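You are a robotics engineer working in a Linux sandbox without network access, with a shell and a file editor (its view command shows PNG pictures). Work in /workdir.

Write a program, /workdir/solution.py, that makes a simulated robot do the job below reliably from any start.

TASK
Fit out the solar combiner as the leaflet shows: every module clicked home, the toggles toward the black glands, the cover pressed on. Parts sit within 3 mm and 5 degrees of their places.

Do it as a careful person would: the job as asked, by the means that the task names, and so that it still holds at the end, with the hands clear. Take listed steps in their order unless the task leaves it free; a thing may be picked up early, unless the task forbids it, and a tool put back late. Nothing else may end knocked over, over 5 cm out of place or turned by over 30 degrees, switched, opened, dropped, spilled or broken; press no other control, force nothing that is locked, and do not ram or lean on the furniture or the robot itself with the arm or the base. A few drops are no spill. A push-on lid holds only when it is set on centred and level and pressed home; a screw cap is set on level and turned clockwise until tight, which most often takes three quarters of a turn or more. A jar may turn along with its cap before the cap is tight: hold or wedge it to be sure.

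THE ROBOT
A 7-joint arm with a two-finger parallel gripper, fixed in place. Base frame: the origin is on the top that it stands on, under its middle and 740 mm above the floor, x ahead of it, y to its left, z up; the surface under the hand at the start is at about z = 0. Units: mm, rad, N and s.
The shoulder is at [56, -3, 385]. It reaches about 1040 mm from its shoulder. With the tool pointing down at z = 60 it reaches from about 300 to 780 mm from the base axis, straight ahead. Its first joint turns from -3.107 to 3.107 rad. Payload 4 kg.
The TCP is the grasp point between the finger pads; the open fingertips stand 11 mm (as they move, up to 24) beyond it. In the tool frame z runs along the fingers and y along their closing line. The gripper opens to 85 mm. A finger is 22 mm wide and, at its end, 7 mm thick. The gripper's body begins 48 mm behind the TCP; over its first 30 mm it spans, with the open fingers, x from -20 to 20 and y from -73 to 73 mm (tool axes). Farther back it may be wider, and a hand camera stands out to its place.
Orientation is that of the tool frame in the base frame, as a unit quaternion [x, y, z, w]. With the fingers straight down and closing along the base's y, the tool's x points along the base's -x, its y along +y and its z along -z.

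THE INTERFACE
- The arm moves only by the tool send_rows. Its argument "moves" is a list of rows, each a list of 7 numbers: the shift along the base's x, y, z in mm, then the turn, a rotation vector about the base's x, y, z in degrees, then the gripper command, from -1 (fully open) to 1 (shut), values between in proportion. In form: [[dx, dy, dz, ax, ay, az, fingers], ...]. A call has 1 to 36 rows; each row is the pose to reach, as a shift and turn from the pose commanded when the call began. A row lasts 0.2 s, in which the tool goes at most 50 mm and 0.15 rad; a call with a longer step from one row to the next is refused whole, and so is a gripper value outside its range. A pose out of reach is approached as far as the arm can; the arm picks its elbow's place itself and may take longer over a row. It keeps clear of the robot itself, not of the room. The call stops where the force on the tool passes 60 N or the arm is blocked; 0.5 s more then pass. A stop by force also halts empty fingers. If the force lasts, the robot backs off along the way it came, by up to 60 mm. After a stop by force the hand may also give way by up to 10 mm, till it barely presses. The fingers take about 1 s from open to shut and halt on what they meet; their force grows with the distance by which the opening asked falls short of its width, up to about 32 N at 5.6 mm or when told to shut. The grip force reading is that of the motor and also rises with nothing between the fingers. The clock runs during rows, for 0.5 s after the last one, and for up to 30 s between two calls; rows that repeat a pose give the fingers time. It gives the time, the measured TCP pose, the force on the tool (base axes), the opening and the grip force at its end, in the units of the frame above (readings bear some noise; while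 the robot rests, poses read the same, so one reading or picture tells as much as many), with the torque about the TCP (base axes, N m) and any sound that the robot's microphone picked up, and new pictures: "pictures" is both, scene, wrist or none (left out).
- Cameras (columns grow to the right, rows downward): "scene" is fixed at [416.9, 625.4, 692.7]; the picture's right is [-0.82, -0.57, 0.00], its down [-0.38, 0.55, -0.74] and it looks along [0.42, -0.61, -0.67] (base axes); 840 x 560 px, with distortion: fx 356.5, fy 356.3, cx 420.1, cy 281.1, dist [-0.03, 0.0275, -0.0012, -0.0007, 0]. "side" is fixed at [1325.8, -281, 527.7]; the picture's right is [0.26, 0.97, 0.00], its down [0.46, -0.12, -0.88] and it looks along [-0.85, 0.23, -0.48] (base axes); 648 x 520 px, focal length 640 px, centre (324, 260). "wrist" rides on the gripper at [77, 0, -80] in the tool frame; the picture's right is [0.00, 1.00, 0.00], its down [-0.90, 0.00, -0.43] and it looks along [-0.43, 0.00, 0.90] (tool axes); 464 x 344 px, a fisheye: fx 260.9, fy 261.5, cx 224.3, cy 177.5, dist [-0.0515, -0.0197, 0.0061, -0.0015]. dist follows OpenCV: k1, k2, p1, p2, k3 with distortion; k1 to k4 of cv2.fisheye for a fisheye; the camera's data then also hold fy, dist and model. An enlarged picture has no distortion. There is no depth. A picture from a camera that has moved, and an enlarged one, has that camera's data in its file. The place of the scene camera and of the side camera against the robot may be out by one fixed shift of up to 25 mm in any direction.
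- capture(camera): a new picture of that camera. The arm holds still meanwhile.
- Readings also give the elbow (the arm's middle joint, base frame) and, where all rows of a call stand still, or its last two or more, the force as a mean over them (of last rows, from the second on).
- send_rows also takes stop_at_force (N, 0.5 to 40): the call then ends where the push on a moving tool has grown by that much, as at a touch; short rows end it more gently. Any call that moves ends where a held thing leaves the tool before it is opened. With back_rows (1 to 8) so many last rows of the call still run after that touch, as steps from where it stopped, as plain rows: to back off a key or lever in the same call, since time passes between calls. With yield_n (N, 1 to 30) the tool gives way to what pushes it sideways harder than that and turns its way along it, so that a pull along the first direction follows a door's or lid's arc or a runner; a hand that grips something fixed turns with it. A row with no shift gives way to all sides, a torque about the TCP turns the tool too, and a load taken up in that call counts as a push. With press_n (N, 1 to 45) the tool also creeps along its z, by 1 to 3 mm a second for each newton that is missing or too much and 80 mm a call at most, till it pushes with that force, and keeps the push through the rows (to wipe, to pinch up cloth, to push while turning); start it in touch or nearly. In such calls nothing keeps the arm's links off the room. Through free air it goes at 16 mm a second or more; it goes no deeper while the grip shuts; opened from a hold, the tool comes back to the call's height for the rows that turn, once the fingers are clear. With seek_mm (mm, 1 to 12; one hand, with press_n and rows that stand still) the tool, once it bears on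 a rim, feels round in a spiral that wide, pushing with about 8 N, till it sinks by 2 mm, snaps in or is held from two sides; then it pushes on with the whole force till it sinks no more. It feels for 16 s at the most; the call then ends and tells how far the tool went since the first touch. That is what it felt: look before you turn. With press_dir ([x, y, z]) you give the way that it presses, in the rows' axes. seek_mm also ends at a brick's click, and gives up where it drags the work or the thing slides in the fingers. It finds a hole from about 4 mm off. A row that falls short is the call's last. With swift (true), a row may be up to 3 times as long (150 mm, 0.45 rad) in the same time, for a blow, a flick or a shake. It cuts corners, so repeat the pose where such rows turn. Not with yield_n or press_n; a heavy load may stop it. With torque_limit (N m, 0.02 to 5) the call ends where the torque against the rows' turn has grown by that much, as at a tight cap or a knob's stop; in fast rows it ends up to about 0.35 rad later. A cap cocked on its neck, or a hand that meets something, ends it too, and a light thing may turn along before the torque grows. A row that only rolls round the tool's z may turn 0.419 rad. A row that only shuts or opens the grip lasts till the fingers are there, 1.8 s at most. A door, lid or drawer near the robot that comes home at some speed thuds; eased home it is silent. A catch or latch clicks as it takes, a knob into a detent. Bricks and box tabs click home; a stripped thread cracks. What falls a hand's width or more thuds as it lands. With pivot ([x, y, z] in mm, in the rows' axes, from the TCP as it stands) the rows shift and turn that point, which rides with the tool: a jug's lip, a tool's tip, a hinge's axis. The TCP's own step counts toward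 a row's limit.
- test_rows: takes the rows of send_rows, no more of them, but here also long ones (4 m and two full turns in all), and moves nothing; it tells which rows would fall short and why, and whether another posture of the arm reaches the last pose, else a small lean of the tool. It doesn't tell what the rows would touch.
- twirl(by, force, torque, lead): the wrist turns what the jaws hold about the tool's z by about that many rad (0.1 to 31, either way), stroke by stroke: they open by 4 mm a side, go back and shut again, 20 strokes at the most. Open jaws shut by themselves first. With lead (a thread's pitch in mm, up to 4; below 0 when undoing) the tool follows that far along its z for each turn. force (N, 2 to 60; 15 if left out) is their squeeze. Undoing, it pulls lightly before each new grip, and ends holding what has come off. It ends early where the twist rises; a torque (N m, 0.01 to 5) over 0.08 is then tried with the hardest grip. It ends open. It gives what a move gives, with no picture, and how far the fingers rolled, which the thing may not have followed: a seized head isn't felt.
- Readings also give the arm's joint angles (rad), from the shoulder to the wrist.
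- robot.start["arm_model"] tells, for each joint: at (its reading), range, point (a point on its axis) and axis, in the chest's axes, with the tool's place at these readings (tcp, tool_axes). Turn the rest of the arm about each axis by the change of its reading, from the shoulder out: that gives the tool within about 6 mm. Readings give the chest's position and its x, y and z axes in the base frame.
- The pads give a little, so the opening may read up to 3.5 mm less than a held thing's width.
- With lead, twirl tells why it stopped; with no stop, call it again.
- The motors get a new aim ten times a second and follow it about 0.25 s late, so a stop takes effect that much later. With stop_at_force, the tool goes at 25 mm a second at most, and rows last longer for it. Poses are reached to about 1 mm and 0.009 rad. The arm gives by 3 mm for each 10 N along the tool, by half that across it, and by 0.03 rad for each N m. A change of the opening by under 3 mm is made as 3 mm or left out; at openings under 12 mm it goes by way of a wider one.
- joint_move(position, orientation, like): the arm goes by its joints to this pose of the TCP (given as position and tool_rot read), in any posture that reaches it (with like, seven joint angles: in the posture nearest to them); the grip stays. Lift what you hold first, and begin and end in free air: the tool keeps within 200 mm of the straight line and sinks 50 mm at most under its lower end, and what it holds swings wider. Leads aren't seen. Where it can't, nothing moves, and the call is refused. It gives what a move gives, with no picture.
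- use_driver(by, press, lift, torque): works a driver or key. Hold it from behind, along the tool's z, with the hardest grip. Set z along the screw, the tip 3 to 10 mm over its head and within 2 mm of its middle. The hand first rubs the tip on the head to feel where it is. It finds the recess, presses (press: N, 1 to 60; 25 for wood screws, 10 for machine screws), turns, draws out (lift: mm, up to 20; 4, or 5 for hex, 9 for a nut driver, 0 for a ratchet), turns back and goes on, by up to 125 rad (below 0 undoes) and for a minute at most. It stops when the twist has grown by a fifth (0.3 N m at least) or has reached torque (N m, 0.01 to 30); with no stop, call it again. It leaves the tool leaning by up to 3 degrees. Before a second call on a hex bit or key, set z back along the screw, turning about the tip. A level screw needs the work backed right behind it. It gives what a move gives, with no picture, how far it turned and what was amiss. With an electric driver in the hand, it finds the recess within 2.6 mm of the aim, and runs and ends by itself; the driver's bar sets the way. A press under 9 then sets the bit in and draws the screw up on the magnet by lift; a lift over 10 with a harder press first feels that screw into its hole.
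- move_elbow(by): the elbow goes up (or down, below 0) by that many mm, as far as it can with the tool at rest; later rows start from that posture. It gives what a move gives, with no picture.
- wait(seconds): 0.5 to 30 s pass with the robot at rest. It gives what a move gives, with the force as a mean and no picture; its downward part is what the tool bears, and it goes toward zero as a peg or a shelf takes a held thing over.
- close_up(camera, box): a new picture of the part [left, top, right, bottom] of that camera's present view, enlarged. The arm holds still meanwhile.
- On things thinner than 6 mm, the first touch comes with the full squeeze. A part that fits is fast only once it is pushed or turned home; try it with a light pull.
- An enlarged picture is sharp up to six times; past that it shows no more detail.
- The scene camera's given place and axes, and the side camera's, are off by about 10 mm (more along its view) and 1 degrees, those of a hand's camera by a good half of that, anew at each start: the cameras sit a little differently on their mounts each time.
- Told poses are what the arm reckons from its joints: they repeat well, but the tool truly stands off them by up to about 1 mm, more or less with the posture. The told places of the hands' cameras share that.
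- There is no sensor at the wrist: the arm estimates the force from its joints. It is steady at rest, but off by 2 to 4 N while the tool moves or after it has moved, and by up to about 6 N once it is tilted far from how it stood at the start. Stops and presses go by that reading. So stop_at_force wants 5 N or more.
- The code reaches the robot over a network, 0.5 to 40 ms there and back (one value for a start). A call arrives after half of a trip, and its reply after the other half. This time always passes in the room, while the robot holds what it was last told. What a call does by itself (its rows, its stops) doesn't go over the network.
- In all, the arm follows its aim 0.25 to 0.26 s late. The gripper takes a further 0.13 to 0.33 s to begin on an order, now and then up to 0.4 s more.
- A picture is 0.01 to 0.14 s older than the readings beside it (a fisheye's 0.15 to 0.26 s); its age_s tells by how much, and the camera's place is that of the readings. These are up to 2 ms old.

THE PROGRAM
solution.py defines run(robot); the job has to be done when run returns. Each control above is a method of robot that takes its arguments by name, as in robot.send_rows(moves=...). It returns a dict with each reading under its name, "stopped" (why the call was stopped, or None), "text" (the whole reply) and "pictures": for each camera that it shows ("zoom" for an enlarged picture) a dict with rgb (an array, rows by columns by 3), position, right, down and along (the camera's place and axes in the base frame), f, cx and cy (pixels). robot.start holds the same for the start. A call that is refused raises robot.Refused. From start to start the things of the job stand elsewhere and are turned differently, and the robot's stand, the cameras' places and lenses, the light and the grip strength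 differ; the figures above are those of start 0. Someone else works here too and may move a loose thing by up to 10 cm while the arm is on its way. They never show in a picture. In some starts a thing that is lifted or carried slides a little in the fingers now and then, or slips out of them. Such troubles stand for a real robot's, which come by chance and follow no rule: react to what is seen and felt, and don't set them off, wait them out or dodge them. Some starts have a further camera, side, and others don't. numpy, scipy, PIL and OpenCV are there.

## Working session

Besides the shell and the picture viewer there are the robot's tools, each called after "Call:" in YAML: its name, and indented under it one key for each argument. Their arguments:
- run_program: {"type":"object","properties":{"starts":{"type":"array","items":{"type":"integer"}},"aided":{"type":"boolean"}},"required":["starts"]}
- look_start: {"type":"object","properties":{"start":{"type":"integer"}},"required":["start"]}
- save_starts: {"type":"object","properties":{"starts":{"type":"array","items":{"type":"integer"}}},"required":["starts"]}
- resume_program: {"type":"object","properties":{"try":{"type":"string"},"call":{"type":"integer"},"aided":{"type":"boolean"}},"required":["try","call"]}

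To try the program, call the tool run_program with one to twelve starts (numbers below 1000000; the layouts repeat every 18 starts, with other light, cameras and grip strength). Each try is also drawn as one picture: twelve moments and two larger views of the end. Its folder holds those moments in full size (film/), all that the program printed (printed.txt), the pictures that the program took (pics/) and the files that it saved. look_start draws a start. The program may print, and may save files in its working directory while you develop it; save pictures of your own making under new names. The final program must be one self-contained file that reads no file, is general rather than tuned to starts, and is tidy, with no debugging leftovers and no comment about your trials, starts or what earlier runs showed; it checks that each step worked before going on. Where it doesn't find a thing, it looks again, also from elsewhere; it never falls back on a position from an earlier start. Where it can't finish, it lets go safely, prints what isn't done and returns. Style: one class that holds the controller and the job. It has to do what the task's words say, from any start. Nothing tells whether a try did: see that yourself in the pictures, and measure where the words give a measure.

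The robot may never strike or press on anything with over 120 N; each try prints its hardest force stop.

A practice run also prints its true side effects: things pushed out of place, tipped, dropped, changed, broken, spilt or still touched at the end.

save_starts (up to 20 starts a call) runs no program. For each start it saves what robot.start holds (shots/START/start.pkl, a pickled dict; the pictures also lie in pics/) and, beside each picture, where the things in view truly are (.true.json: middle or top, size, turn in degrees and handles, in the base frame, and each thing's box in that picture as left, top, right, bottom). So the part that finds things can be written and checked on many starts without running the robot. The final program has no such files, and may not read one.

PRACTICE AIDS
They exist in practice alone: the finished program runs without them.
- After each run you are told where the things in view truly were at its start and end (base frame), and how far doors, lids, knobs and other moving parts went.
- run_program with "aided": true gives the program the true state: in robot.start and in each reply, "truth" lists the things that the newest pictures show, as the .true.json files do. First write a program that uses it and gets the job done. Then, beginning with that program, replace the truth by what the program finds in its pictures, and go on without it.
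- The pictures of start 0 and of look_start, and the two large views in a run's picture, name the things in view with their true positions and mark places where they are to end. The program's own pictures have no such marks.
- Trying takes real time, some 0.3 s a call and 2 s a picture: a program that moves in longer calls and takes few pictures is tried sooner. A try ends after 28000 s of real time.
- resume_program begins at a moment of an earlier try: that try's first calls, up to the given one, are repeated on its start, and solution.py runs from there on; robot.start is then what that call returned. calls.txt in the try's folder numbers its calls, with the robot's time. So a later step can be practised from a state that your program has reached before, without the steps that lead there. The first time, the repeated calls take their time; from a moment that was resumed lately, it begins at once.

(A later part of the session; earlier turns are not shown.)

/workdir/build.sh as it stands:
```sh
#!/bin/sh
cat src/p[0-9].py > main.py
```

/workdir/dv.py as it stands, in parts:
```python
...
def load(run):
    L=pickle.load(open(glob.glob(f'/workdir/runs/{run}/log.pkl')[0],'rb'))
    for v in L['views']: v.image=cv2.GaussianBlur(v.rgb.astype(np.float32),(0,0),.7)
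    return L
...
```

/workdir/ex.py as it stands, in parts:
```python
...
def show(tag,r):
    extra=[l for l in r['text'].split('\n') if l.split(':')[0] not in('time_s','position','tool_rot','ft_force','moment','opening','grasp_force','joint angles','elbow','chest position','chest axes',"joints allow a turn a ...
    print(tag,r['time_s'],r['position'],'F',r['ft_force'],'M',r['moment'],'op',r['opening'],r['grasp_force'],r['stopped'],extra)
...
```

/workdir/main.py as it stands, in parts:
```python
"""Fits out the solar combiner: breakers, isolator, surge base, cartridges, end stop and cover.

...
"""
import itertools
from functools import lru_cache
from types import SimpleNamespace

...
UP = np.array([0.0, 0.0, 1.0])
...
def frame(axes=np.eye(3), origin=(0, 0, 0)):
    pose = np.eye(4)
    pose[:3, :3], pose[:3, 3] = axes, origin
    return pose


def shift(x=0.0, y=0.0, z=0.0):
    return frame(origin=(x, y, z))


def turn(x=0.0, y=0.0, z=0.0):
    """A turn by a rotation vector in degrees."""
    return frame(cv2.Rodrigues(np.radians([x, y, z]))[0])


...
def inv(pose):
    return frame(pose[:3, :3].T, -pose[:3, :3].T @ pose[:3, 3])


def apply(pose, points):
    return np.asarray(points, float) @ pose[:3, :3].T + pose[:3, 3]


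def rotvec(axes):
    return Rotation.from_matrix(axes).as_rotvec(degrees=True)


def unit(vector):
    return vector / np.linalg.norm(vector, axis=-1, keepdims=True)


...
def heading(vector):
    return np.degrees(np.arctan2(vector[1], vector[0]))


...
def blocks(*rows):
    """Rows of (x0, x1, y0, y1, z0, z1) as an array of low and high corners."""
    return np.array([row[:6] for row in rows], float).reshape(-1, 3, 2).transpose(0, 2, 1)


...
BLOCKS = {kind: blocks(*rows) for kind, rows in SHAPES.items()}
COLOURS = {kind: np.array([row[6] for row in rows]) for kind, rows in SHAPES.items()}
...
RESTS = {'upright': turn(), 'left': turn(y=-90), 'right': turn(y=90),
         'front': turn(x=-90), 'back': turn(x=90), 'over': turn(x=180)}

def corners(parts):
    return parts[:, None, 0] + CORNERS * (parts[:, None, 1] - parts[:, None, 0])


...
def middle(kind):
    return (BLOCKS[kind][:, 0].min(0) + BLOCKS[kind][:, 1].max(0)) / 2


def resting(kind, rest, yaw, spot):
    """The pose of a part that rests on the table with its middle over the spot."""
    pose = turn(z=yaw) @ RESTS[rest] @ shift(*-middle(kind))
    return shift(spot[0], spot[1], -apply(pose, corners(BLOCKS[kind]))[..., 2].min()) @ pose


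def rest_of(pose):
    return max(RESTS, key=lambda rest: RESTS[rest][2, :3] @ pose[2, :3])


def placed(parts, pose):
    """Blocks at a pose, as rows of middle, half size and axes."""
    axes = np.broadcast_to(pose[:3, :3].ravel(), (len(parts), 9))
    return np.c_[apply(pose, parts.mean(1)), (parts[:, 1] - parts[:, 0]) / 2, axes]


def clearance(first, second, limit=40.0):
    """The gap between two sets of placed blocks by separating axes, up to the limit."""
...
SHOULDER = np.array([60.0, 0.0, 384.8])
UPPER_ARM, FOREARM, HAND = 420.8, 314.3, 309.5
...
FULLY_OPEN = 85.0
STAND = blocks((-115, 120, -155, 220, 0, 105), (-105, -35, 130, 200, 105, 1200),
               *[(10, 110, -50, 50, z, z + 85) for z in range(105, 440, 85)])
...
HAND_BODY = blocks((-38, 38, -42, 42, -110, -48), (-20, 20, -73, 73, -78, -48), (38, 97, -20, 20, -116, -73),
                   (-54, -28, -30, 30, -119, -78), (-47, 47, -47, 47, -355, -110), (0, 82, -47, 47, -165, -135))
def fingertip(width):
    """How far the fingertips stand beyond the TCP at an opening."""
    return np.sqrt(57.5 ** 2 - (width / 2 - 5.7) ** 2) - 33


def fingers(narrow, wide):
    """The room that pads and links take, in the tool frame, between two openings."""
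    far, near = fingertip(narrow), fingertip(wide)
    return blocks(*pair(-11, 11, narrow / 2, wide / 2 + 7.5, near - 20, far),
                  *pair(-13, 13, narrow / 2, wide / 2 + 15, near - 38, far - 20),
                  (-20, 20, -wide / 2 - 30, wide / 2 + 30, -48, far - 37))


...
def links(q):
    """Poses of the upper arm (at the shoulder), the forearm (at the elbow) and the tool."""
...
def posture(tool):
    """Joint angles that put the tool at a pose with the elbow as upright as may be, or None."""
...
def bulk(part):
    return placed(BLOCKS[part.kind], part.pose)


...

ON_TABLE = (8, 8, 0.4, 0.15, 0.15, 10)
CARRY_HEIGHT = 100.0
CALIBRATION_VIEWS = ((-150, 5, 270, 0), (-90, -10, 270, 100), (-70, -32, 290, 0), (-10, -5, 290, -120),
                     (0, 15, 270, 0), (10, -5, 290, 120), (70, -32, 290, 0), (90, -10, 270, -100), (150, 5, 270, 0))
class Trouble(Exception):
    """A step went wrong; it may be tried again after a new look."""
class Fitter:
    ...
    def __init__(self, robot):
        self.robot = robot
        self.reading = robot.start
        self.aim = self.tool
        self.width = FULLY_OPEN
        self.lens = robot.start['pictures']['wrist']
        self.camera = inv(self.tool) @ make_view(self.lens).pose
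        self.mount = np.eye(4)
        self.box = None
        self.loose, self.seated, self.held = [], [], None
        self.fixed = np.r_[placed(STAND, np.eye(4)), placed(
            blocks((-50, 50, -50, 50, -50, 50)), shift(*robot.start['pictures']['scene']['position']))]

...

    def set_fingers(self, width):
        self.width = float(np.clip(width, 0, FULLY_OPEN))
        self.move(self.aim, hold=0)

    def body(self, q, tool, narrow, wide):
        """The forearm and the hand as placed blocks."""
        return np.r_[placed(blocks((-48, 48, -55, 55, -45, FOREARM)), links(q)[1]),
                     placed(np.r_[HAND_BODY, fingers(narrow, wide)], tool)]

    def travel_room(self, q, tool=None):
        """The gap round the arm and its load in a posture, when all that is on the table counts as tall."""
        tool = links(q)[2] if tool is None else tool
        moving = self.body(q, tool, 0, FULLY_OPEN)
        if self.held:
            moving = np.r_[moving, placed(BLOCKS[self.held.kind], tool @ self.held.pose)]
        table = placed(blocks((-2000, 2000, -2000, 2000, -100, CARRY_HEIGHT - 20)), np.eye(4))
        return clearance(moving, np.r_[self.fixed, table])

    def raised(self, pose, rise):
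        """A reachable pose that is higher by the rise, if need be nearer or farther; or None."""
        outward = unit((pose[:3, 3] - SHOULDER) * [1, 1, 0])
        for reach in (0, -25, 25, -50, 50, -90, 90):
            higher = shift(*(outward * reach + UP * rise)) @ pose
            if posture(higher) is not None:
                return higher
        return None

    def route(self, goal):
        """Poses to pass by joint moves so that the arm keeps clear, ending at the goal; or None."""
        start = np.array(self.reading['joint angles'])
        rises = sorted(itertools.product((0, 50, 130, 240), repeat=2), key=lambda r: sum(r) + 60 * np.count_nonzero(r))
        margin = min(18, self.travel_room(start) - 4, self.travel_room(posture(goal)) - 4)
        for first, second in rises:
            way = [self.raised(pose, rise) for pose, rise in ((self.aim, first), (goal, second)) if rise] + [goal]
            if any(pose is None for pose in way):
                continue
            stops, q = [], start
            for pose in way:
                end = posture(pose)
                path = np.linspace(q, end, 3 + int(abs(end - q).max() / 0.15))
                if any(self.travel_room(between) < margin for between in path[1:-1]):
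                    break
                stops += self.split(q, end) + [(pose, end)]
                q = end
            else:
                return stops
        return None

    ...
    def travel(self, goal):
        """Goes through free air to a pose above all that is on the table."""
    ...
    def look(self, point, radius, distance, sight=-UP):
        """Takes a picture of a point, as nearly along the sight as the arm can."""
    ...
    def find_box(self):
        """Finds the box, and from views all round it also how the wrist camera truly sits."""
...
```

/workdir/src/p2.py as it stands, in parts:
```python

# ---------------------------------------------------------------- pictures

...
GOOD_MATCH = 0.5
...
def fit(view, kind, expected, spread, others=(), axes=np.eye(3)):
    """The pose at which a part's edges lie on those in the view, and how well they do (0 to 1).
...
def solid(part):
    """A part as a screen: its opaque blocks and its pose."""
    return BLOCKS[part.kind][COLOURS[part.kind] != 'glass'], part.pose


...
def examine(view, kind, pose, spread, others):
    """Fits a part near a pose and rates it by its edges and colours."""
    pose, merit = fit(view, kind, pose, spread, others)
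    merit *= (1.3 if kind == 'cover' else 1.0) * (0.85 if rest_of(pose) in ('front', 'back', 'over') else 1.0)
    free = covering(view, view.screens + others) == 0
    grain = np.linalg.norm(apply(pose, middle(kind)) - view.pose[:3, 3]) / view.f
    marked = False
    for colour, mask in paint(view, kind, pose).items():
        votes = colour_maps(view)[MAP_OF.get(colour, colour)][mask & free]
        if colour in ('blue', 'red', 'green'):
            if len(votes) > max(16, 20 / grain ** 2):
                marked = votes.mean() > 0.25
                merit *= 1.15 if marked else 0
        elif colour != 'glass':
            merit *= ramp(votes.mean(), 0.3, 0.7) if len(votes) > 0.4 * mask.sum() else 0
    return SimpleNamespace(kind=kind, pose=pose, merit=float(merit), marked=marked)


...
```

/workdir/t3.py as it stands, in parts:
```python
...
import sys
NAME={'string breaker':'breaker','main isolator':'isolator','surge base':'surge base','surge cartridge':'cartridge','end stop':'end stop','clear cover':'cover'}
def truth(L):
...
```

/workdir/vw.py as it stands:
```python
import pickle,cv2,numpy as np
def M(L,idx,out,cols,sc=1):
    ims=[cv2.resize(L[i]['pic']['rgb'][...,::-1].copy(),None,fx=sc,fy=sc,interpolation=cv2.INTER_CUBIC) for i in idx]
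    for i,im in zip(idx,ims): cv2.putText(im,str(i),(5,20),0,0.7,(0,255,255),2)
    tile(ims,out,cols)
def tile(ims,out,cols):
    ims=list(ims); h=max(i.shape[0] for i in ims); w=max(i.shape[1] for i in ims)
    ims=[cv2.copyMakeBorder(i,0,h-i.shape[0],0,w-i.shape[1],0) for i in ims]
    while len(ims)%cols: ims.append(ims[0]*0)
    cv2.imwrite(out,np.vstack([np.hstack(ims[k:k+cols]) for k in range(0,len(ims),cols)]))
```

```bash
cd /workdir && mv src/p3.py src/p4.py && cat > src/p3.py <<'E'

# ---------------------------------------------------------------- grips

CARRY_HEIGHT = 100.0
STANDOFF = 45.0
TABLE = placed(blocks((-2000, 2000, -2000, 2000, -100, 0)), np.eye(4))
TURNS_LEFT = {'upright': 0, 'left': 1, 'right': 1, 'front': 1, 'back': 1, 'over': 2}
ONE_WAY_ROUND = ('breaker', 'isolator')

# The grip in which a part is pushed home: where the fingertips end, and the width between them.
FITTING_GRIPS = {'breaker': ((3.5, 0, 47), 45), 'isolator': ((0, 0, 47), 45), 'surge base': ((0, 0, 24), 80),
                 'cartridge': ((3.5, 0, 24.5), 45), 'end stop': ((7.5, 0, 25.7), 45), 'cover': ((0, 0, 65), 14)}

# Other places to grip a part: the axis of closing, the middle, the width and the lowest z for the fingers.
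ZONES = {
    'breaker': [(1, (0, 0, 55), 45, 44), (0, (0, 0, 42), 17.6, -99), (1, (0, 0, 26), 80, -99),
                (2, (0, 36, 22), 44, -99), (2, (0, -36, 22), 44, -99)],
    'isolator': [(1, (0, 0, 55), 45, 44), (0, (0, 0, 42), 35.6, -99), (1, (0, 0, 26), 80, -99),
                 (2, (0, 36, 22), 44, -99), (2, (0, -36, 22), 44, -99)],
    'surge base': [(1, (0, 0, 24), 80, -99), (0, (0, 0, 15), 35.6, -99), (2, (0, 31, 22), 44, -99),
                   (2, (0, -31, 22), 44, -99)],
    'cartridge': [(1, (0, 0, 23), 45, -99), (0, (0, 0, 23), 17.7, -99), (2, (0, 0, 21), 42, -99)],
    'end stop': [(1, (0, 0, 20), 45, -99), (0, (0, 0, 20), 9, -99), (2, (0, 0, 19), 28, -99)],
    'cover': [(1, (0, 0, 72), 14, 63), (0, (0, 0, 72), 50, 63)],
}


def grip_at(tips, along, closing, width):
    """A grip as the tool's pose in the part's frame and the width between the fingers."""
    axes = np.c_[np.cross(closing, along), closing, along]
    return SimpleNamespace(pose=frame(axes, tips - along * fingertip(width)), width=width)


def fitting_grips(kind):
    tips, width = FITTING_GRIPS[kind]
    return [grip_at(np.array(tips), -UP, np.array([0, side, 0]), width) for side in (-1, 1)]


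def alike(kind, pose):
    """The poses in which a part looks and fits the same."""
    return [pose] if kind in ONE_WAY_ROUND else [pose, pose @ turn(z=180)]


@lru_cache(maxsize=None)
def carrying_grips(kind, rest, new_rest):
    """Grips for taking a part off the table in one rest and putting it back in another, best first."""
    ups = [np.rint(RESTS[name][2, :3]) for name in (rest, new_rest)]
    body, found = placed(BLOCKS[kind], np.eye(4)), []
    for rank, (axis, centre, width, floor) in enumerate(ZONES[kind]):
        closing = np.eye(3)[axis]
        if any(up[axis] for up in ups):
            continue
        for angle in np.arange(-65, 66, 5):
            along = turn(*(closing * angle))[:3, :3] @ -ups[0]
            tilt = max(np.degrees(np.arccos(min(-along @ up, 1))) for up in ups)
            if tilt > 65.5:
                continue
            across = 11 * np.cross(closing, along)
            tips = centre + 9 * along
            for up, level in [(UP, floor + 0.7)] + [(up, (corners(BLOCKS[kind]) @ up).min()) for up in ups]:
                tips = tips + up * max(0, level + 1.5 + abs(across @ up) - tips @ up)
            for side in (-1, 1):
                grip = grip_at(tips, along, side * closing, width)
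                if clearance(placed(np.r_[HAND_BODY, fingers(width + 1, width + 5)], grip.pose), body) > 0:
                    found.append((tilt + 20 * rank, grip))
    return [grip for _, grip in sorted(found, key=lambda item: item[0])]


def forearm(q):
    return placed(blocks((-48, 48, -55, 55, -45, FOREARM)), links(q)[1])


def raised(pose, rise):
    """A reachable pose that is higher by the rise, if need be nearer or farther; or None."""
    outward = unit((pose[:3, 3] - SHOULDER) * [1, 1, 0])
    for reach in (0, -25, 25, -50, 50, -90, 90):
        higher = shift(*(outward * reach + UP * rise)) @ pose
        if posture(higher) is not None:
            return higher
    return None


def access(tool, width, obstacles, margin):
    """How the hand gets at a grip and away again: its opening and a pose above it; or None."""
    q = posture(tool)
    if q is None:
        return None
    way = [tool, tool @ shift(z=-STANDOFF / 2), tool @ shift(z=-STANDOFF), shift(z=40) @ tool,
           raised(tool, CARRY_HEIGHT + 10)]
    for pose in way:
        there = None if pose is None else posture(pose)
        if there is None or abs(there - q).max() > 1.0:
            return None
        if clearance(np.r_[placed(HAND_BODY, pose), forearm(there)], np.r_[obstacles, TABLE]) < margin + 4:
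            return None
    for spare in (24, 14, 8):
        opening = min(width + spare, FULLY_OPEN)
        if all(clearance(placed(fingers(width, opening), pose), obstacles) >= margin for pose in way):
            return SimpleNamespace(opening=opening, above=way[-1])
    return None


def fitting_grip(kind, pose, seat, obstacles, margin):
    """A part's pose and a grip in which it can go from there straight to its seat; or None."""
    for taken, grip in itertools.product(alike(kind, pose), fitting_grips(kind)):
        ends = [posture(shift(z=rise) @ seat @ grip.pose) for rise in (0, CARRY_HEIGHT)]
        if all(q is not None for q in ends) and access(taken @ grip.pose, grip.width, obstacles, margin):
            return taken, grip
    return None


def better_rests(rest):
    return [name for name in RESTS if TURNS_LEFT[name] == TURNS_LEFT[rest] - 1]


def workable(kind, pose, seat, obstacles):
    """Whether a part at this pose could be taken a step further with room to spare."""
    rest = rest_of(pose)
    if rest == 'upright':
        return fitting_grip(kind, pose, seat, obstacles, 8) is not None
    return any(access(pose @ grip.pose, grip.width, obstacles, 8)
               for new_rest in better_rests(rest) for grip in carrying_grips(kind, rest, new_rest)[:4])


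def restaging(kind, pose, new_rests, spots, seat, obstacles, margin):
    """A grip on a part and a pose in one of the new rests, at a free spot, to put it in; or None."""
    for new_rest in new_rests:
        for grip in carrying_grips(kind, rest_of(pose), new_rest):
            if not access(pose @ grip.pose, grip.width, obstacles, margin):
                continue
            now = posture(pose @ grip.pose)
            for spot in spots:
                stages = [resting(kind, new_rest, yaw, spot) for yaw in range(0, 360, 30)]
                stages = [(stage, posture(stage @ grip.pose)) for stage in stages]
                for stage, _ in sorted((s for s in stages if s[1] is not None), key=lambda s: abs(s[1] - now).sum()):
                    if (clearance(placed(BLOCKS[kind], stage), obstacles) > 15
                            and access(stage @ grip.pose, grip.width, obstacles, 8)
                            and workable(kind, stage, seat, obstacles)):
                        return grip, stage
    return None
E
python3 - <<'E'
s=open('/workdir/src/p4.py').read()
s=s.replace("CARRY_HEIGHT = 100.0\n","")
a=s.index("    def raised(self"); b=s.index("    def route(self")
s=s[:a]+s[b:]
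s=s.replace("self.raised(","raised(")
a=s.index("    def body(self"); b=s.index("    def travel_room(")
s=s[:a]+s[b:]
s=s.replace("moving = self.body(q, tool, 0, FULLY_OPEN)","moving = np.r_[forearm(q), placed(np.r_[HAND_BODY, fingers(0, FULLY_OPEN)], tool)]")
open('/workdir/src/p4.py','w').write(s)
E
./build.sh
cat > lay.py <<'E'
import glob,json,pickle
from main import *
NAME={'string breaker':'breaker','main isolator':'isolator','surge base':'surge base','surge cartridge':'cartridge','end stop':'end stop','clear cover':'cover'}
def pose_of(t,flip=0):
    k=NAME[t['name']]
    if t['tilt']<45: return resting(k,'upright',t['yaw'],t['centre'])
    return resting(k,'left',t['yaw']+180+flip,t['centre'])
def layout(k):
    T=[]
    for f in sorted(glob.glob(f'/workdir/shots/{k}/pics/*.true.json'))+sorted(glob.glob(f'/workdir/shots/{k+18}/pics/*.true.json')):
        j=json.load(open(f)); j=j if isinstance(j,list) else j['things']
        for t in j:
            if not any(u['name']==t['name'] and np.linalg.norm(np.subtract(u['centre'],t['centre']))<20 for u in T): T.append(t)
    return T
SEATS=[*[('breaker',(x,0,7.3)) for x in (-67,-49,-31,-13)],('isolator',(14,0,7.3)),('surge base',(50,0,7.3)),('cartridge',(41,0,29.4)),('cartridge',(59,0,29.4)),('end stop',(72.5,0,7.3)),('cover',(0,0,25.2))]
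E
cat > t5.py <<'E'
from lay import *
import time,sys
B=pickle.load(open('boxes.pkl','rb'))
flip=int(sys.argv[1])
for k in range(18):
    T=layout(k); box=B[k].copy(); t0=time.time()
    parts=[SimpleNamespace(kind=NAME[t['name']],pose=pose_of(t,flip*(t['name']!='main isolator'))) for t in T if t['name'] in NAME]
    lf=[t for t in T if t['name']=='leaflet']
    fixed=np.r_[placed(STAND,np.eye(4)),placed(BLOCKS['box'],box)]
    if lf:
        lf=lf[0]; foot=shift(*lf['centre'][:2],0)@turn(z=lf['yaw']); 
        if foot[:3,1]@box[:3,1]<0: foot=foot@turn(z=180)
        foot=foot@shift(y=-96)
        fixed=np.r_[fixed,placed(blocks((-220,220,-8,150,-20,330)),foot@turn(x=-33))]
    out=[]
    for kind,at in SEATS:
        seat=box@shift(*at); C=[p for p in parts if p.kind==kind]
        if not C: out.append('-'); continue
        done=False
        for p in C:
            ob=np.concatenate([fixed]+[bulk(o) for o in parts if o is not p])
            if rest_of(p.pose)=='upright' and fitting_grip(kind,p.pose,seat,ob,3): out.append('F'); done=True; break
        if not done:
          for mode in (0,1):
            for p in C:
                ob=np.concatenate([fixed]+[bulk(o) for o in parts if o is not p])
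                G=[apply(box,[x,y,0]) for x in range(-400,401,40) for y in range(-240,241,40)]
                G=[g for g in G if 330<np.hypot(g[0]-60,g[1])<680]
                room=[clearance(placed(blocks((-1,1,-1,1,0,80)),shift(*g)),ob,130) for g in G]
                spots=[G[i] for i in np.argsort([-r+0.1*abs(np.hypot(g[0]-60,g[1])-520) for r,g in zip(room,G)])[:8]]
                r=restaging(kind,p.pose,better_rests(rest_of(p.pose)) if mode==0 else [rest_of(p.pose)],spots,seat,ob,3)
                if r:
                    g,st=r; out.append(('T' if mode==0 else 'M')+f"{np.degrees(np.arccos(-(p.pose@g.pose)[2,2])):.0f}/{g.width:.0f}"); done=True; break
            if done: break
        if not done: p=C[0]; out.append(f'!!{kind}@{np.hypot(p.pose[0,3]-60,p.pose[1,3]):.0f}')
        parts=[o for o in parts if o is not p]; fixed=np.r_[fixed,placed(BLOCKS[kind],seat)]
    print(k,' '.join(out),round(time.time()-t0,1))
E
python3 t5.py 0; python3 t5.py 180
```

```text
0 F F F M30/45 M5/80 M0/80 T45/45 M0/45 M5/45 F 0.8
1 F F F F T45/45 M0/80 T35/45 M15/45 M5/45 M10/14 0.5
2 F F F M5/45 M0/45 T50/80 T30/45 T45/45 M0/45 M10/14 0.5
3 F M5/45 M5/45 M5/45 T40/45 M25/80 T45/45 M10/45 M0/45 F 0.7
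4 F F F M10/45 T40/45 M20/80 T35/45 M0/45 M5/45 M15/14 0.6
5 F F F M10/45 M0/45 M30/44 T45/45 T45/45 T45/45 M10/14 0.3
6 F M5/45 M5/45 M10/45 T30/45 M10/80 T45/45 T45/45 !!end stop@802 M5/14 0.5
7 F F !!breaker@818 !!breaker@884 M0/80 M0/80 T35/45 M0/42 T45/45 M10/14 0.4
8 F F F M10/45 T45/45 T50/80 T45/45 T45/45 T45/45 M5/14 0.3
9 F F F M25/45 M15/44 M10/80 T45/45 M0/45 M0/45 M10/14 0.4
10 F F M10/45 M35/45 T45/45 M30/44 T45/45 M0/45 M0/45 F 0.4
11 F F F M10/45 M0/45 M0/80 T40/45 M50/42 !!end stop@223 F 0.5
12 F F M15/45 M30/45 M0/45 M20/80 M0/45 M0/45 M5/45 F 0.4
13 F F F F T25/45 T50/80 T45/45 T45/45 T45/45 F 0.2
14 F F M10/45 !!breaker@854 M0/45 M15/80 T45/45 T45/45 M0/45 F 0.3
15 F F F F T50/45 M5/80 T30/45 M0/45 !!end stop@311 M10/14 0.6
16 F F M5/45 M25/45 T45/45 M20/80 M0/45 M5/45 M0/45 F 0.5
17 F F M5/45 M10/45 M0/45 M0/80 T45/45 M0/45 M15/28 M10/14 0.6
0 F F F M30/45 M5/80 T50/80 T45/45 M0/45 M5/45 F 0.6
1 F F F F T45/45 T50/80 T45/45 T30/45 M5/45 M10/14 0.4
2 F F F M5/45 M0/45 M0/80 T45/45 M10/45 T45/45 M10/14 0.5
3 F M5/45 M5/45 M5/45 T40/45 T40/80 M5/45 M0/45 M0/45 F 0.4
4 F F F M10/45 T40/45 T50/80 T45/45 M25/45 T45/45 M15/14 0.3
5 F F F M10/45 M0/45 M30/44 M10/45 M10/45 T45/45 M10/14 0.3
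6 F M5/45 M5/45 M10/45 T30/45 M10/80 T30/45 T45/45 !!end stop@801 M5/14 0.6
7 F F !!breaker@818 !!breaker@884 M0/80 T50/80 T45/45 M0/42 T30/45 M10/14 0.6
8 F F F M10/45 T45/45 M0/80 M10/45 M0/45 T45/45 M5/14 0.4
9 F F F M25/45 M15/44 T50/80 T30/45 T40/45 M0/45 M10/14 0.9
10 F F M10/45 M35/45 T45/45 M30/44 T25/45 T40/45 M0/45 F 0.5
11 F F F M10/45 M0/45 M0/80 T45/45 M50/42 !!end stop@245 F 0.4
12 F F M15/45 M30/45 M0/45 T50/80 T25/45 M0/45 T45/45 F 0.7
13 F F F F T25/45 M10/80 T45/45 T45/45 M5/45 F 0.2
14 F F M10/45 !!breaker@854 M0/45 T50/80 T45/45 M0/45 T45/45 F 0.3
15 F F F F T50/45 T30/80 T45/45 M0/45 !!end stop@291 M10/14 0.5
16 F F M5/45 M25/45 T45/45 T40/80 T45/45 M5/45 T45/45 F 0.6
17 F F M5/45 M10/45 M0/45 M0/80 T45/45 M0/45 M15/28 M10/14 0.9
```

```bash
cd /workdir && cat > t6.py <<'E'
from lay import *
import cv2
from vw import tile
B=pickle.load(open('boxes.pkl','rb')); ims=[]
for k in range(18):
    T=layout(k); im=np.full((520,460,3),255,np.uint8)
    P=lambda p:np.c_[(p[:,0]+130)*.4,(650-p[:,1])*.4].astype(np.int32)
    def dr(b,pose,c):
        for q in apply(pose,corners(b)): cv2.polylines(im,[cv2.convexHull(P(q))],True,c,1)
    dr(STAND,np.eye(4),(0,0,0)); dr(BLOCKS['box'][[0,13,15,17]],B[k],(90,90,90))
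    for t in T:
        if t['name'] in NAME:
            kind=NAME[t['name']]; dr(BLOCKS[kind],pose_of(t),dict(breaker=(255,0,0),isolator=(0,0,255),cartridge=(0,140,255),cover=(200,200,0)).get(kind,(0,180,180) if kind=='end stop' else (120,0,120)))
        else: dr(blocks((-210,210,-96,96,0,1)),shift(*t['centre'][:2])@turn(z=t['yaw']),(0,150,0))
    for r in (255,730): cv2.circle(im,(76,260),int(r*.4),(200,200,200))
    cv2.putText(im,str(k),(5,20),0,.7,(0,0,0),2); ims.append(im)
tile([ims[k] for k in (1,2,5,6,7,9,11,14,15,10,17,3)],'v/a.png',4)
E
python3 t6.py
```

```text
(no output)
```

View /workdir/v/a.png

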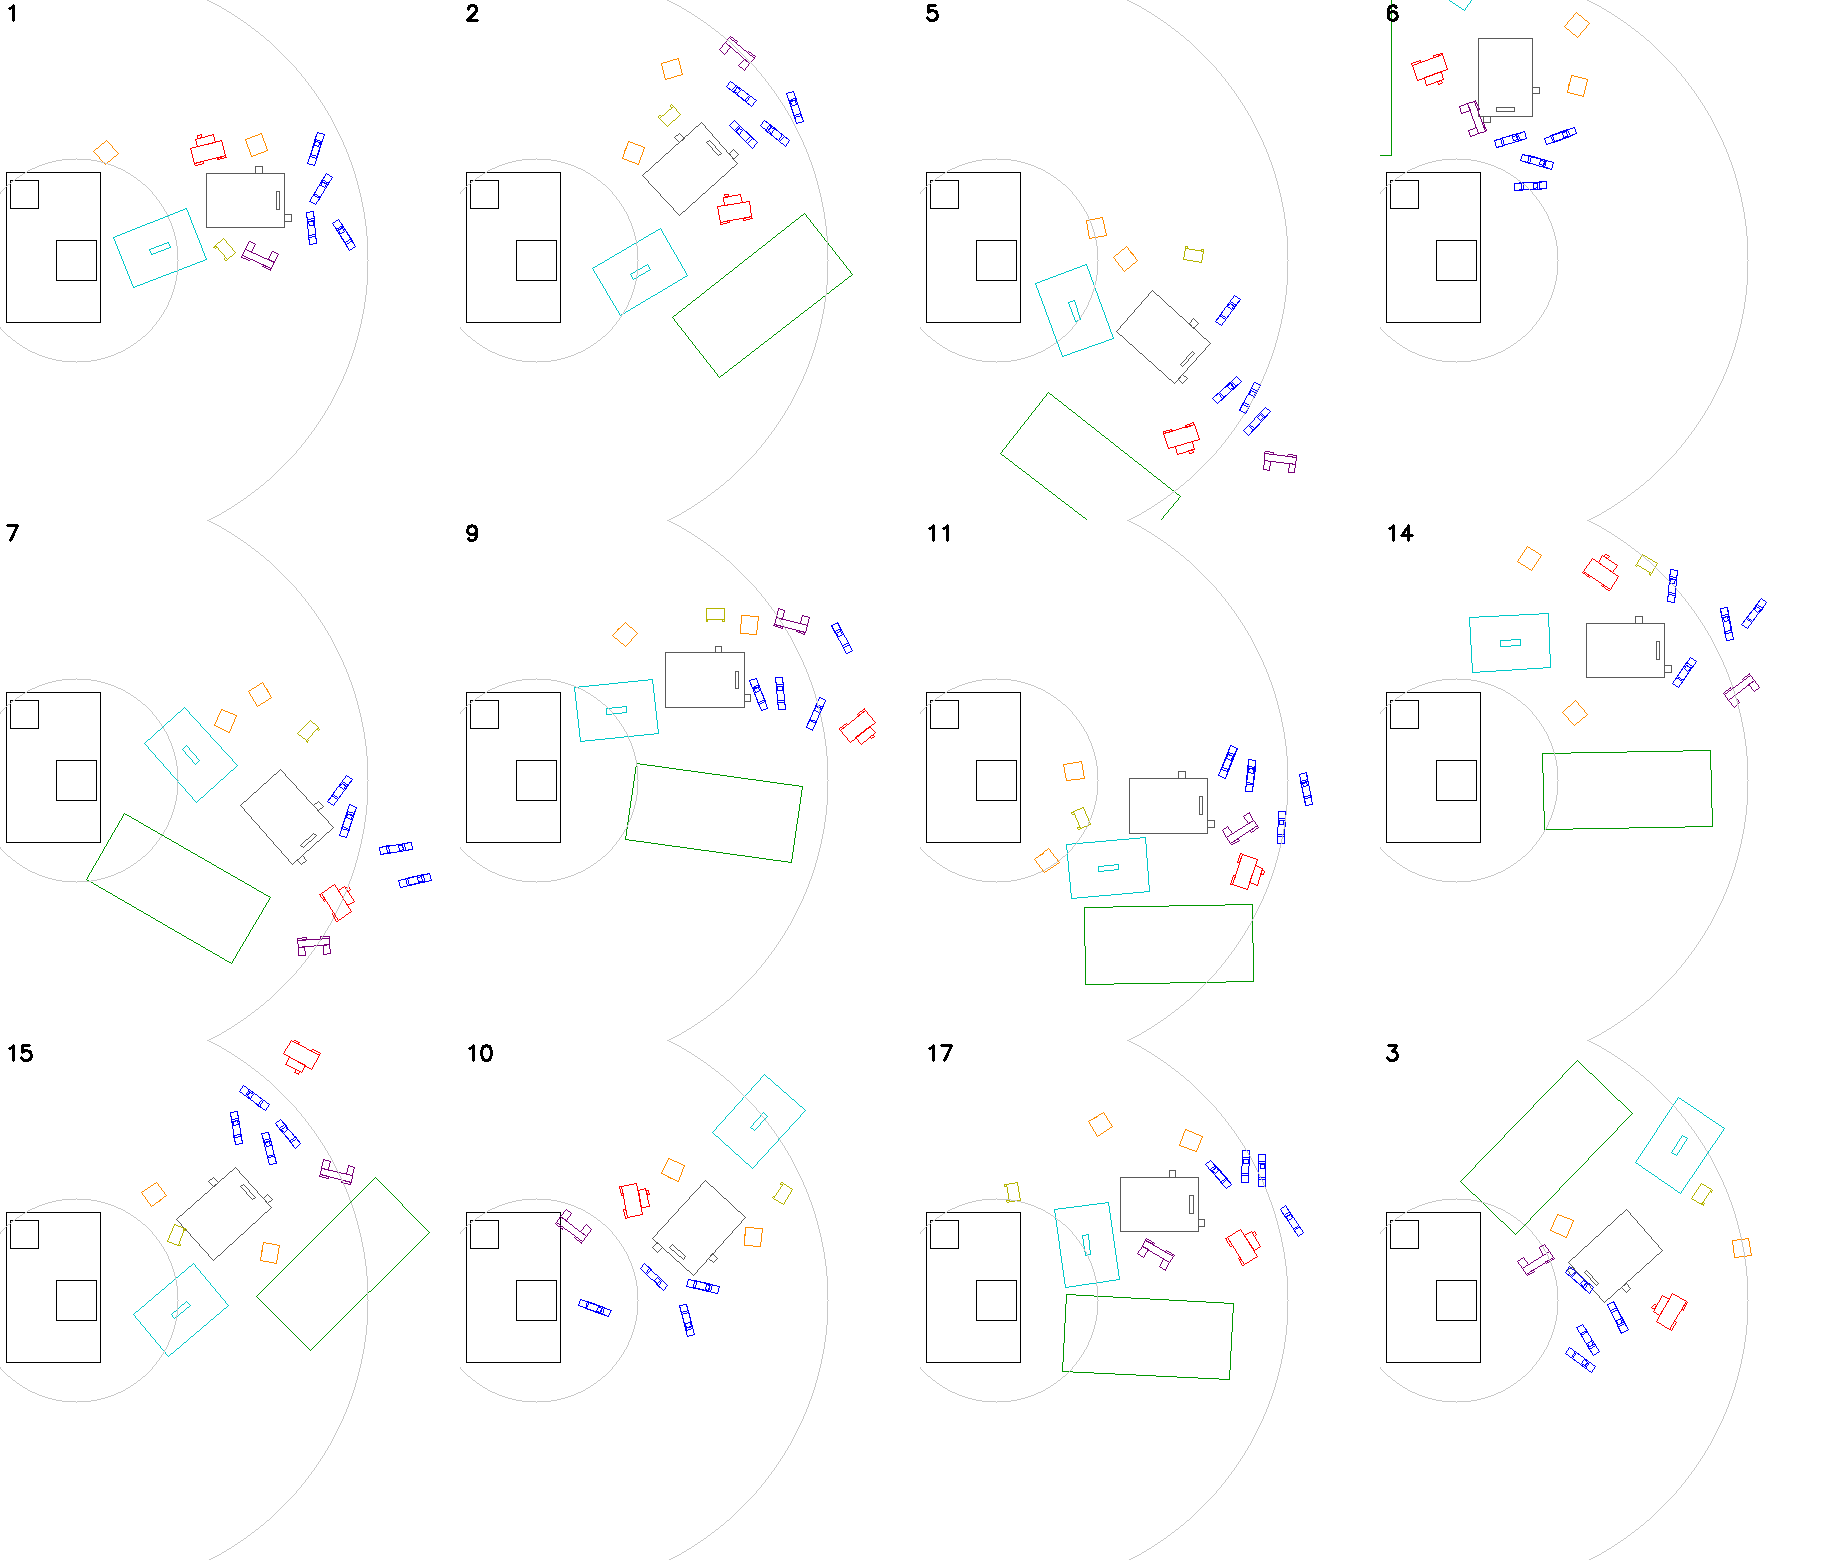

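```bash
cd /workdir && python3 - <<'E'
s=open('/workdir/src/p3.py').read()
old=s[s.index("            across = 11 * np.cross"):s.index("    return [grip for _, grip in sorted(found")]
new='''            across = 11 * np.cross(closing, along)
            for depth in (9, 1, -7):
                tips = centre + depth * along
                for up, level in [(UP, floor + 0.7)] + [(up, (corners(BLOCKS[kind]) @ up).min()) for up in ups]:
                    tips = tips + up * max(0, level + 1.5 + abs(across @ up) - tips @ up)
                grips = [grip_at(tips, along, side * closing, width) for side in (-1, 1)]
                if clearance(placed(fingers(width + 1, width + 5), grips[0].pose), body) > 0:
                    found += [(tilt + 20 * rank, grip) for grip in grips]
                    break
'''
s=s.replace(old,new)
open('/workdir/src/p3.py','w').write(s)
E
./build.sh; python3 t5.py 0 | grep '!!'; python3 t5.py 180 | grep '!!'
cat > t7.py <<'E'
from lay import *
for k,kind,r in ((6,'end stop',802),(11,'end stop',223),(14,'breaker',854),(7,'breaker',884)):
    T=layout(k)
    for t in T:
        if NAME.get(t['name'])==kind:
            p=pose_of(t)
            if abs(np.hypot(p[0,3]-60,p[1,3])-r)<30:
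                print(k,t['centre'],t['yaw'],'radial',heading(np.array(t['centre'])-SHOULDER).round())
                for g in carrying_grips(kind,rest_of(p),rest_of(p))[::2]:
                    w=p@g.pose; L=np.linalg.norm(w[:3,3]-HAND*w[:3,2]-SHOULDER)
                    if 235<L<745 and not 270<L<700: print('  w',g.width,'tilt',np.degrees(np.arccos(-w[2,2])).round(),'L',L.round(),posture(w) is not None,posture(w@turn(z=180)) is not None)
E
python3 t7.py
```

```text
6 F M5/45 M5/45 M10/45 T30/45 M10/80 T45/45 T45/45 !!end stop@802 M5/14 0.4
11 F F F M10/45 M0/45 M0/80 T40/45 M50/42 !!end stop@223 F 0.5
15 F F F F T50/45 M5/80 T30/45 M0/45 !!end stop@311 M10/14 0.6
6 F M5/45 M5/45 M10/45 T30/45 M10/80 T30/45 T45/45 !!end stop@801 M5/14 0.5
11 F F F M10/45 M0/45 M0/80 T45/45 M50/42 !!end stop@245 F 0.4
15 F F F F T50/45 T30/80 T45/45 M0/45 !!end stop@291 M10/14 0.4
6 [244.0, 780.0, 5.0] -15.0 radial 77.0
  w 28 tilt 15.0 L 720.0 False True
11 [273.0, -96.0, 5.0] 22.0 radial -24.0
  w 45 tilt 0.0 L 242.0 False False
  w 45 tilt 5.0 L 262.0 True True
  w 28 tilt 0.0 L 241.0 False False
  w 28 tilt 5.0 L 261.0 True True
  w 45 tilt 50.0 L 248.0 False False
  w 45 tilt 55.0 L 269.0 True True
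  w 28 tilt 50.0 L 243.0 False False
  w 28 tilt 55.0 L 264.0 True True
14 [806.0, 416.0, 36.0] 143.0 radial 29.0
  w 17.6 tilt 25.0 L 729.0 True True
  w 17.6 tilt 30.0 L 707.0 True True
7 [908.0, -251.0, 36.0] 103.0 radial -16.0
  w 17.6 tilt 35.0 L 728.0 True True
  w 17.6 tilt 40.0 L 711.0 True True
```

```bash
cd /workdir && python3 - <<'E'
s=open('/workdir/src/p1.py').read()
s=s.replace("import itertools\nfrom functools","import itertools\nfrom dataclasses import dataclass\nfrom functools")
s=s.replace('''def corners(parts):''','''@dataclass(eq=False)
class Part:
    """A part, how well it last matched a picture, and whether its toggle or window has been seen."""
    kind: str
    pose: np.ndarray
    merit: float = 1.0
    marked: bool = False

    @property
    def centre(self):
        return apply(self.pose, middle(self.kind))


def corners(parts):''')
open('/workdir/src/p1.py','w').write(s)
s=open('/workdir/src/p2.py').read()
s=s.replace("SimpleNamespace(kind=kind, pose=pose, merit=float(merit), marked=marked)","Part(kind, pose, float(merit), marked)")
open('/workdir/src/p2.py','w').write(s)

s=open('/workdir/src/p3.py').read()
a=s.index("def access("); b=s.index("def fitting_grip(")
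s=s[:a]+'''def access(kind, pose, grip, obstacles, margin):
    """How the hand gets at a part in a grip and away again: its opening and a pose above it; or None."""
    tool = pose @ grip.pose
    q = posture(tool)
    above = None if q is None else raised(tool, CARRY_HEIGHT + 10)
    if above is None:
        return None
    standoff, lifted = tool @ shift(z=-STANDOFF), shift(z=LIFT) @ tool
    way = [tool, (tool + standoff) / 2, standoff, (standoff + above) / 2, lifted, (lifted + above) / 2]
    for stop in way + [above]:
        there = posture(stop)
        if there is None or abs(there - q).max() > 1.0:
            return None
        if clearance(np.r_[placed(HAND_BODY, stop), forearm(there)], np.r_[obstacles, TABLE]) < margin + 4:
            return None
    if clearance(placed(BLOCKS[kind], way[-1] @ inv(grip.pose)), obstacles) < 0:
        return None
    for spare in (24, 14, 8):
        opening = min(grip.width + spare, FULLY_OPEN)
        if all(clearance(placed(fingers(grip.width, opening), stop), obstacles) >= margin for stop in way):
            return SimpleNamespace(opening=opening, above=above)
    return None


'''+s[b:]
s=s.replace("STANDOFF = 45.0\n","STANDOFF = 45.0\nLIFT = 50.0\n")
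s=s.replace("access(taken @ grip.pose, grip.width, obstacles, margin)","access(kind, taken, grip, obstacles, margin)")
s=s.replace("access(pose @ grip.pose, grip.width,","access(kind, pose, grip,").replace("access(stage @ grip.pose, grip.width,","access(kind, stage, grip,")
s+='''

def compliance(q):
    """How far the tool gives under a force, in mm for each N, in a posture."""
    tip = links(q)[2][:3, 3]
    levers = np.array([links(q + 1e-3 * step)[2][:3, 3] - tip for step in np.eye(7)])
    return 0.83 * levers.T @ levers + 0.28 * np.eye(3)
'''
open('/workdir/src/p3.py','w').write(s)

s=open('/workdir/src/p4.py').read()
s=s.replace('''ON_TABLE = (8, 8, 0.4, 0.15, 0.15, 10)
''','''SEATS = [*[('breaker', shift(x, 0, 7.3)) for x in (-67, -49, -31, -13)], ('isolator', shift(14, 0, 7.3)),
         ('surge base', shift(50, 0, 7.3)), ('cartridge', shift(41, 0, 29.4)), ('cartridge', shift(59, 0, 29.4)),
         ('end stop', shift(72.5, 0, 7.3)), ('cover', shift(0, 0, 25.2))]
SQUEEZE = 9.0
''')
s=s.replace('''    def set_fingers(self''','''    def creep(self, goal, force=12.0):
        """Goes slowly to a pose where nothing should be in the way."""
        if not self.move(goal, stop_at_force=force):
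            raise Trouble(f"the hand did not get through ({self.reading['stopped']})")

    def set_fingers(self''')
s=s.replace("        self.box = None\n","        self.box = self.area = None\n")
open('/workdir/src/p4.py','w').write(s)
E
cat > src/p5.py <<'E'
    # ------------------------------------------------------------ planning

    def standing(self):
        """What stays where it is, as screens."""
        return [(BLOCKS['box'], self.box), *map(solid, self.seated)]

    def obstacles(self, *ignored):
        parts = [part for part in self.loose + self.seated if part not in ignored]
        return np.concatenate([self.fixed, placed(BLOCKS['box'], self.box), *map(bulk, parts)])

    def free_spots(self, kind, obstacles):
        """Roomy places in easy reach, between things that are known to stand on the table."""
        radius = np.linalg.norm(corners(BLOCKS[kind])[..., :2], axis=2).max()
        rated = []
        for x, y in itertools.product(range(-700, 701, 35), repeat=2):
            reach = np.hypot(x - SHOULDER[0], y)
            if 330 < reach < 690 and cv2.pointPolygonTest(self.area, (x, y), True) > radius - 40:
                room = clearance(placed(blocks((-1, 1, -1, 1, 0, 80)), shift(x, y)), obstacles, radius + 90)
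                rated.append((room - 0.15 * abs(reach - 520), (x, y)))
        spots = []
        for _, spot in sorted(rated, reverse=True):
            if len(spots) < 10 and all(np.hypot(*np.subtract(spot, other)) > 55 for other in spots):
                spots.append(spot)
        return spots

    def plan_for(self, part, seat, margin, ignored=()):
        """The next handling of a part: its grip, and a place on the table or None for its seat."""
        obstacles, rest = self.obstacles(part, *ignored), rest_of(part.pose)
        if rest == 'upright':
            found = fitting_grip(part.kind, part.pose, seat, obstacles, margin)
            if found:
                part.pose = found[0]
                return SimpleNamespace(part=part, grip=found[1], stage=None)
        found = restaging(part.kind, part.pose, better_rests(rest) + [rest], self.free_spots(part.kind, obstacles),
                          seat, obstacles, margin)
        return found and SimpleNamespace(part=part, grip=found[0], stage=found[1])

    # ------------------------------------------------------------ handling

    def pick(self, part, grip):
        way = access(part.kind, part.pose, grip, self.obstacles(part), 0.5)
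        self.travel(way.above)
        self.set_fingers(way.opening)
        planned = part.pose
        self.creep(planned @ grip.pose @ shift(z=-STANDOFF))
        self.observe(part.centre, 110)
        if part not in self.loose or np.linalg.norm(part.pose[:3, 3] - planned[:3, 3]) > 6:
            raise Trouble(f'the {part.kind} has moved')
        tool = part.pose @ grip.pose
        self.creep(tool @ shift(z=5 - STANDOFF))
        self.creep(tool)
        self.set_fingers(grip.width - SQUEEZE)
        if not -4.5 < self.reading['opening'] - grip.width < 2:
            raise Trouble(f'the grip on the {part.kind} is amiss')
        self.loose.remove(part)
        self.held, self.grip = Part(part.kind, inv(self.tool) @ part.pose), grip
        self.creep(shift(z=LIFT) @ tool, 20)
        self.creep(way.above, 20)
        self.check_hold()

    def check_hold(self):
        """Looks how the part sits in the fingers."""
        if self.reading['opening'] < self.grip.width - 5:
            raise Trouble(f'the {self.held.kind} slipped out')
        view = self.picture(apply(self.tool, self.held.centre), 150 if self.held.kind == 'cover' else 75)
        pose, merit = fit(view, self.held.kind, self.tool @ self.held.pose, (3, 0.4, 3, 0.3, 5, 0.3),
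                          axes=self.tool[:3, :3])
        self.held.pose, self.held.merit = inv(self.tool) @ pose, merit
        return view

    def put_down(self, stage):
        grip = SimpleNamespace(pose=inv(self.held.pose), width=self.grip.width)
        way = access(self.held.kind, stage, grip, self.obstacles(), 0.5)
        self.travel(way.above)
        self.creep(shift(z=LIFT) @ stage @ inv(self.held.pose))
        self.check_hold()
        self.creep(shift(z=10) @ stage @ inv(self.held.pose))
        self.move(shift(z=-0.5) @ stage @ inv(self.held.pose), stop_at_force=6)
        part = Part(self.held.kind, stage, GOOD_MATCH)
        self.set_fingers(way.opening)
        self.loose.append(part)
        self.held = None
        self.creep(self.aim @ shift(z=-STANDOFF))
        self.observe(part.centre, 110)
        self.creep(way.above)

    def press(self, before):
        """Pushes straight down, harder and harder, till there is a click; tells whether there was."""
        give, start, aside = compliance(np.array(self.reading['joint angles'])), self.tool, np.zeros(3)
        for load in (6, 12, 17, 22, 27, 32):
            self.move(shift(*give @ (aside - load * UP)) @ start, hold=2)
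            if self.reading.get('heard'):
                return True
            aside[:2] += 0.5 * (np.array(self.reading['ft_force']) - before)[:2]
        return False

    def push_home(self, seat):
        kind = self.held.kind
        aside, height = (0, 14) if kind == 'cover' else (4, 28 if kind == 'cartridge' else 12)
        place = self.box @ seat

        def at(x, y, z):
            return place @ shift(x, y, z) @ inv(self.held.pose)

        self.travel(at(aside, 0, CARRY_HEIGHT))
        self.check_hold()
        self.creep(at(aside, 0, height))
        self.check_hold()
        self.creep(at(aside, 0, 8))
        self.creep(at(0.3, 0, 6))
        before = np.array(self.reading['ft_force'])
        self.move(at(0.3, 0, -3), step=1.5, stop_at_force=6)
        self.press(before)
        self.move(at(0.3, 0, 0))
        self.move(shift(*compliance(np.array(self.reading['joint angles'])) @ (9 * UP)) @ self.aim, hold=2)
        self.move(at(0.3, 0, 0))
        self.set_fingers(self.grip.width + 12)
        self.seated.append(Part(kind, place))
        self.held = None
        self.creep(shift(z=CARRY_HEIGHT) @ self.aim)
E
./build.sh
cat > solution.py <<'E'
import sys; sys.path.insert(0,'/workdir')
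from dev1 import run
E
cat > dev1.py <<'E'
import pickle,time
from lay import *
import main
np.set_printoptions(suppress=True,precision=1,linewidth=170)
def r1(x): return np.round(np.array(x,float),1)
def six(p): return r1(np.r_[p[:3,3],rotvec(p[:3,:3])])
class Dev(Fitter):
    verbose=False
    def picture(s,point,radius):
        v=super().picture(point,radius); v.rgb=s.robot.last['pictures']['zoom']['rgb']; v.tool=s.tool; v.truth=s.robot.last.get('truth'); v.held=s.held and (s.held.kind,s.held.pose.copy()); v.n=s.robot.n
        s.views.append(v); return v
    def observe(s,point,radius,view=None):
        v=view or s.picture(point,radius)
        for p in s.loose:
            if np.linalg.norm(p.centre-point)<30:
                o=s.standing()+[solid(q) for q in s.loose if q is not p]
                pose,m=fit(v,p.kind,p.pose,(3,3,.4,.15,.15,4),o); print('  see',p.kind,six(inv(p.pose)@pose),round(m,2)); p.pose=pose
    def check_hold(s):
        a=s.held.pose; v=super().check_hold(); print('  hold',s.robot.n,six(inv(a)@s.held.pose),round(s.held.merit,2),'open',s.reading['opening'])
        if s.verbose:
            b,m=fit(v,'box',s.box,(1.5,1.5,1,.1,.1,.3),[(BLOCKS[s.held.kind][COLOURS[s.held.kind]!='glass'],s.tool@s.held.pose),*map(solid,s.seated)]); print('   box',six(inv(s.box)@b),round(m,2))
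        return v
    def move(s,goal,*a,**k):
        ok=super().move(goal,*a,**k); r=s.reading
        if s.verbose and s.held:
            p=inv(s.box@s.seat)@s.tool@s.held.pose
            if p[2,3]<9: print('   ',s.robot.n,six(p),'F',r1(r['ft_force']@s.box[:3,:3]),'M',np.round(r['moment']@s.box[:3,:3],2),r['stopped'] or '',r.get('heard') or '')
        elif not ok: print('   stop',r['text'][:200])
        return ok
class Tap:
    def __init__(s,r): s.r=r; s.n=0
    def __getattr__(s,n):
        f=getattr(s.r,n)
        if n in('start','Refused'): return f
        def g(**k):
            s.n+=1; s.last=f(**k); return s.last
        return g
def run(robot):
    t=Tap(robot); d=Dev(t); d.views=[]
    try:
        d.move(shift(z=max(0,390-d.aim[2,3]))@d.aim)
        d.find_box()
        d.loose=[Part(NAME[x['name']],pose_of(x)) for x in robot.start['truth'] if x['name'] in NAME]
        pts=np.concatenate([apply(p.pose,corners(BLOCKS[p.kind])).reshape(-1,3) for p in d.loose]+[corners(STAND)[0]])
        d.area=cv2.convexHull(pts[:,:2].astype(np.float32))
        for kind,seat in SEATS:
            d.seat=seat; first=True
            for k in range(4):
                plans=[d.plan_for(p,d.box@seat,3) for p in d.loose if p.kind==kind]; plans=[p for p in plans if p]
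                plan=min(plans,key=lambda p:p.stage is not None); p=plan.part
                if first:
                    first=False
                    if rest_of(p.pose)!='upright' and kind!='isolator':
                        sight=unit(-p.pose[:3,2]*.7-UP); v=d.look(p.centre,100,270,sight)
                        C=[examine(v,kind,resting(kind,'left',heading(p.pose[:3,2])+y,p.centre),(3,3,.4,.15,.15,4),d.standing()) for y in (0,180)]
                        print('  dir',[(round(c.merit,2),c.marked) for c in C]); p.pose=max(C,key=lambda c:c.merit+c.marked).pose; continue
                print(kind,'t',d.reading['time_s'],'call',t.n,'stage' if plan.stage is not None else 'final','tilt',r1(np.degrees(np.arccos(-(p.pose@plan.grip.pose)[2,2]))))
                d.pick(p,plan.grip)
                if plan.stage is None:
                    d.verbose=True; d.push_home(seat); d.verbose=False; break
                d.put_down(plan.stage)
        d.look(d.box[:3,3]+40*UP,130,300)
    finally:
        for v in d.views: v.image=None; v.maps=None
        pickle.dump(dict(views=d.views,box=d.box,mount=d.mount),open('log.pkl','wb'))
E
```

```text
(no output)
```

Call:
run_program:
  starts: [13]
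  aided: true

```text
start 13: the program crashed; ended at 47 s after 35 calls; force stops 0; side effects: none; picture: runs/013_start13/film.png
truly, at the start (base frame, mm): string breaker middle [635.0, 31.0, 36.0], turned 118.0 degrees; string breaker middle [735.0, -17.0, 36.0], turned 153.0 degrees; string breaker middle [672.0, -118.0, 36.0], turned 155.0 degrees; string breaker middle [712.0, -283.0, 36.0], turned 126.0 degrees; main isolator middle [542.0, -269.0, 18.0], turned 6.0 degrees; surge base middle [811.0, -142.0, 18.0], turned 125.0 degrees; surge cartridge middle [374.0, 136.0, 9.0], turned -36.0 degrees; surge cartridge middle [431.0, 258.0, 9.0], turned -93.0 degrees; end stop middle [342.0, 206.0, 5.0], turned 59.0 degrees; clear cover middle [391.0, -140.0, 39.0], turned -42.0 degrees; leaflet middle [301.0, -321.0, 133.0], turned 134.0 degrees
truly, at the end (base frame, mm): string breaker middle [635.0, 31.0, 36.0], turned 118.0 degrees; string breaker middle [735.0, -17.0, 36.0], turned 153.0 degrees; string breaker middle [672.0, -118.0, 36.0], turned 155.0 degrees; string breaker middle [712.0, -283.0, 36.0], turned 126.0 degrees; main isolator middle [542.0, -269.0, 18.0], turned 6.0 degrees; surge base middle [811.0, -142.0, 18.0], turned 125.0 degrees; surge cartridge middle [374.0, 136.0, 9.0], turned -36.0 degrees; surge cartridge middle [431.0, 258.0, 9.0], turned -93.0 degrees; end stop middle [342.0, 206.0, 5.0], turned 59.0 degrees; clear cover middle [391.0, -140.0, 39.0], turned -42.0 degrees; leaflet middle [301.0, -321.0, 133.0], turned 134.0 degrees
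Traceback (most recent call last):
  File "/workdir/dev1.py", line 49, in run
    plans=[d.plan_for(p,d.box@seat,3) for p in d.loose if p.kind==kind]; plans=[p for p in plans if p]
                        ~~~~~^~~~~
ValueError: matmul: Input operand 1 has a mismatch in its core dimension 0, with gufunc signature (n?,k),(k,m?)->(n?,m?) (size 3 is different from 4)
```

```bash
cd /workdir && sed -i '/^SEATS=/d' lay.py && sed -i 's/for kind,at in SEATS/for kind,at in SEATS/; s/seat=box@shift(\*at)/seat=box@at/' t5.py
```

```text
(no output)
```

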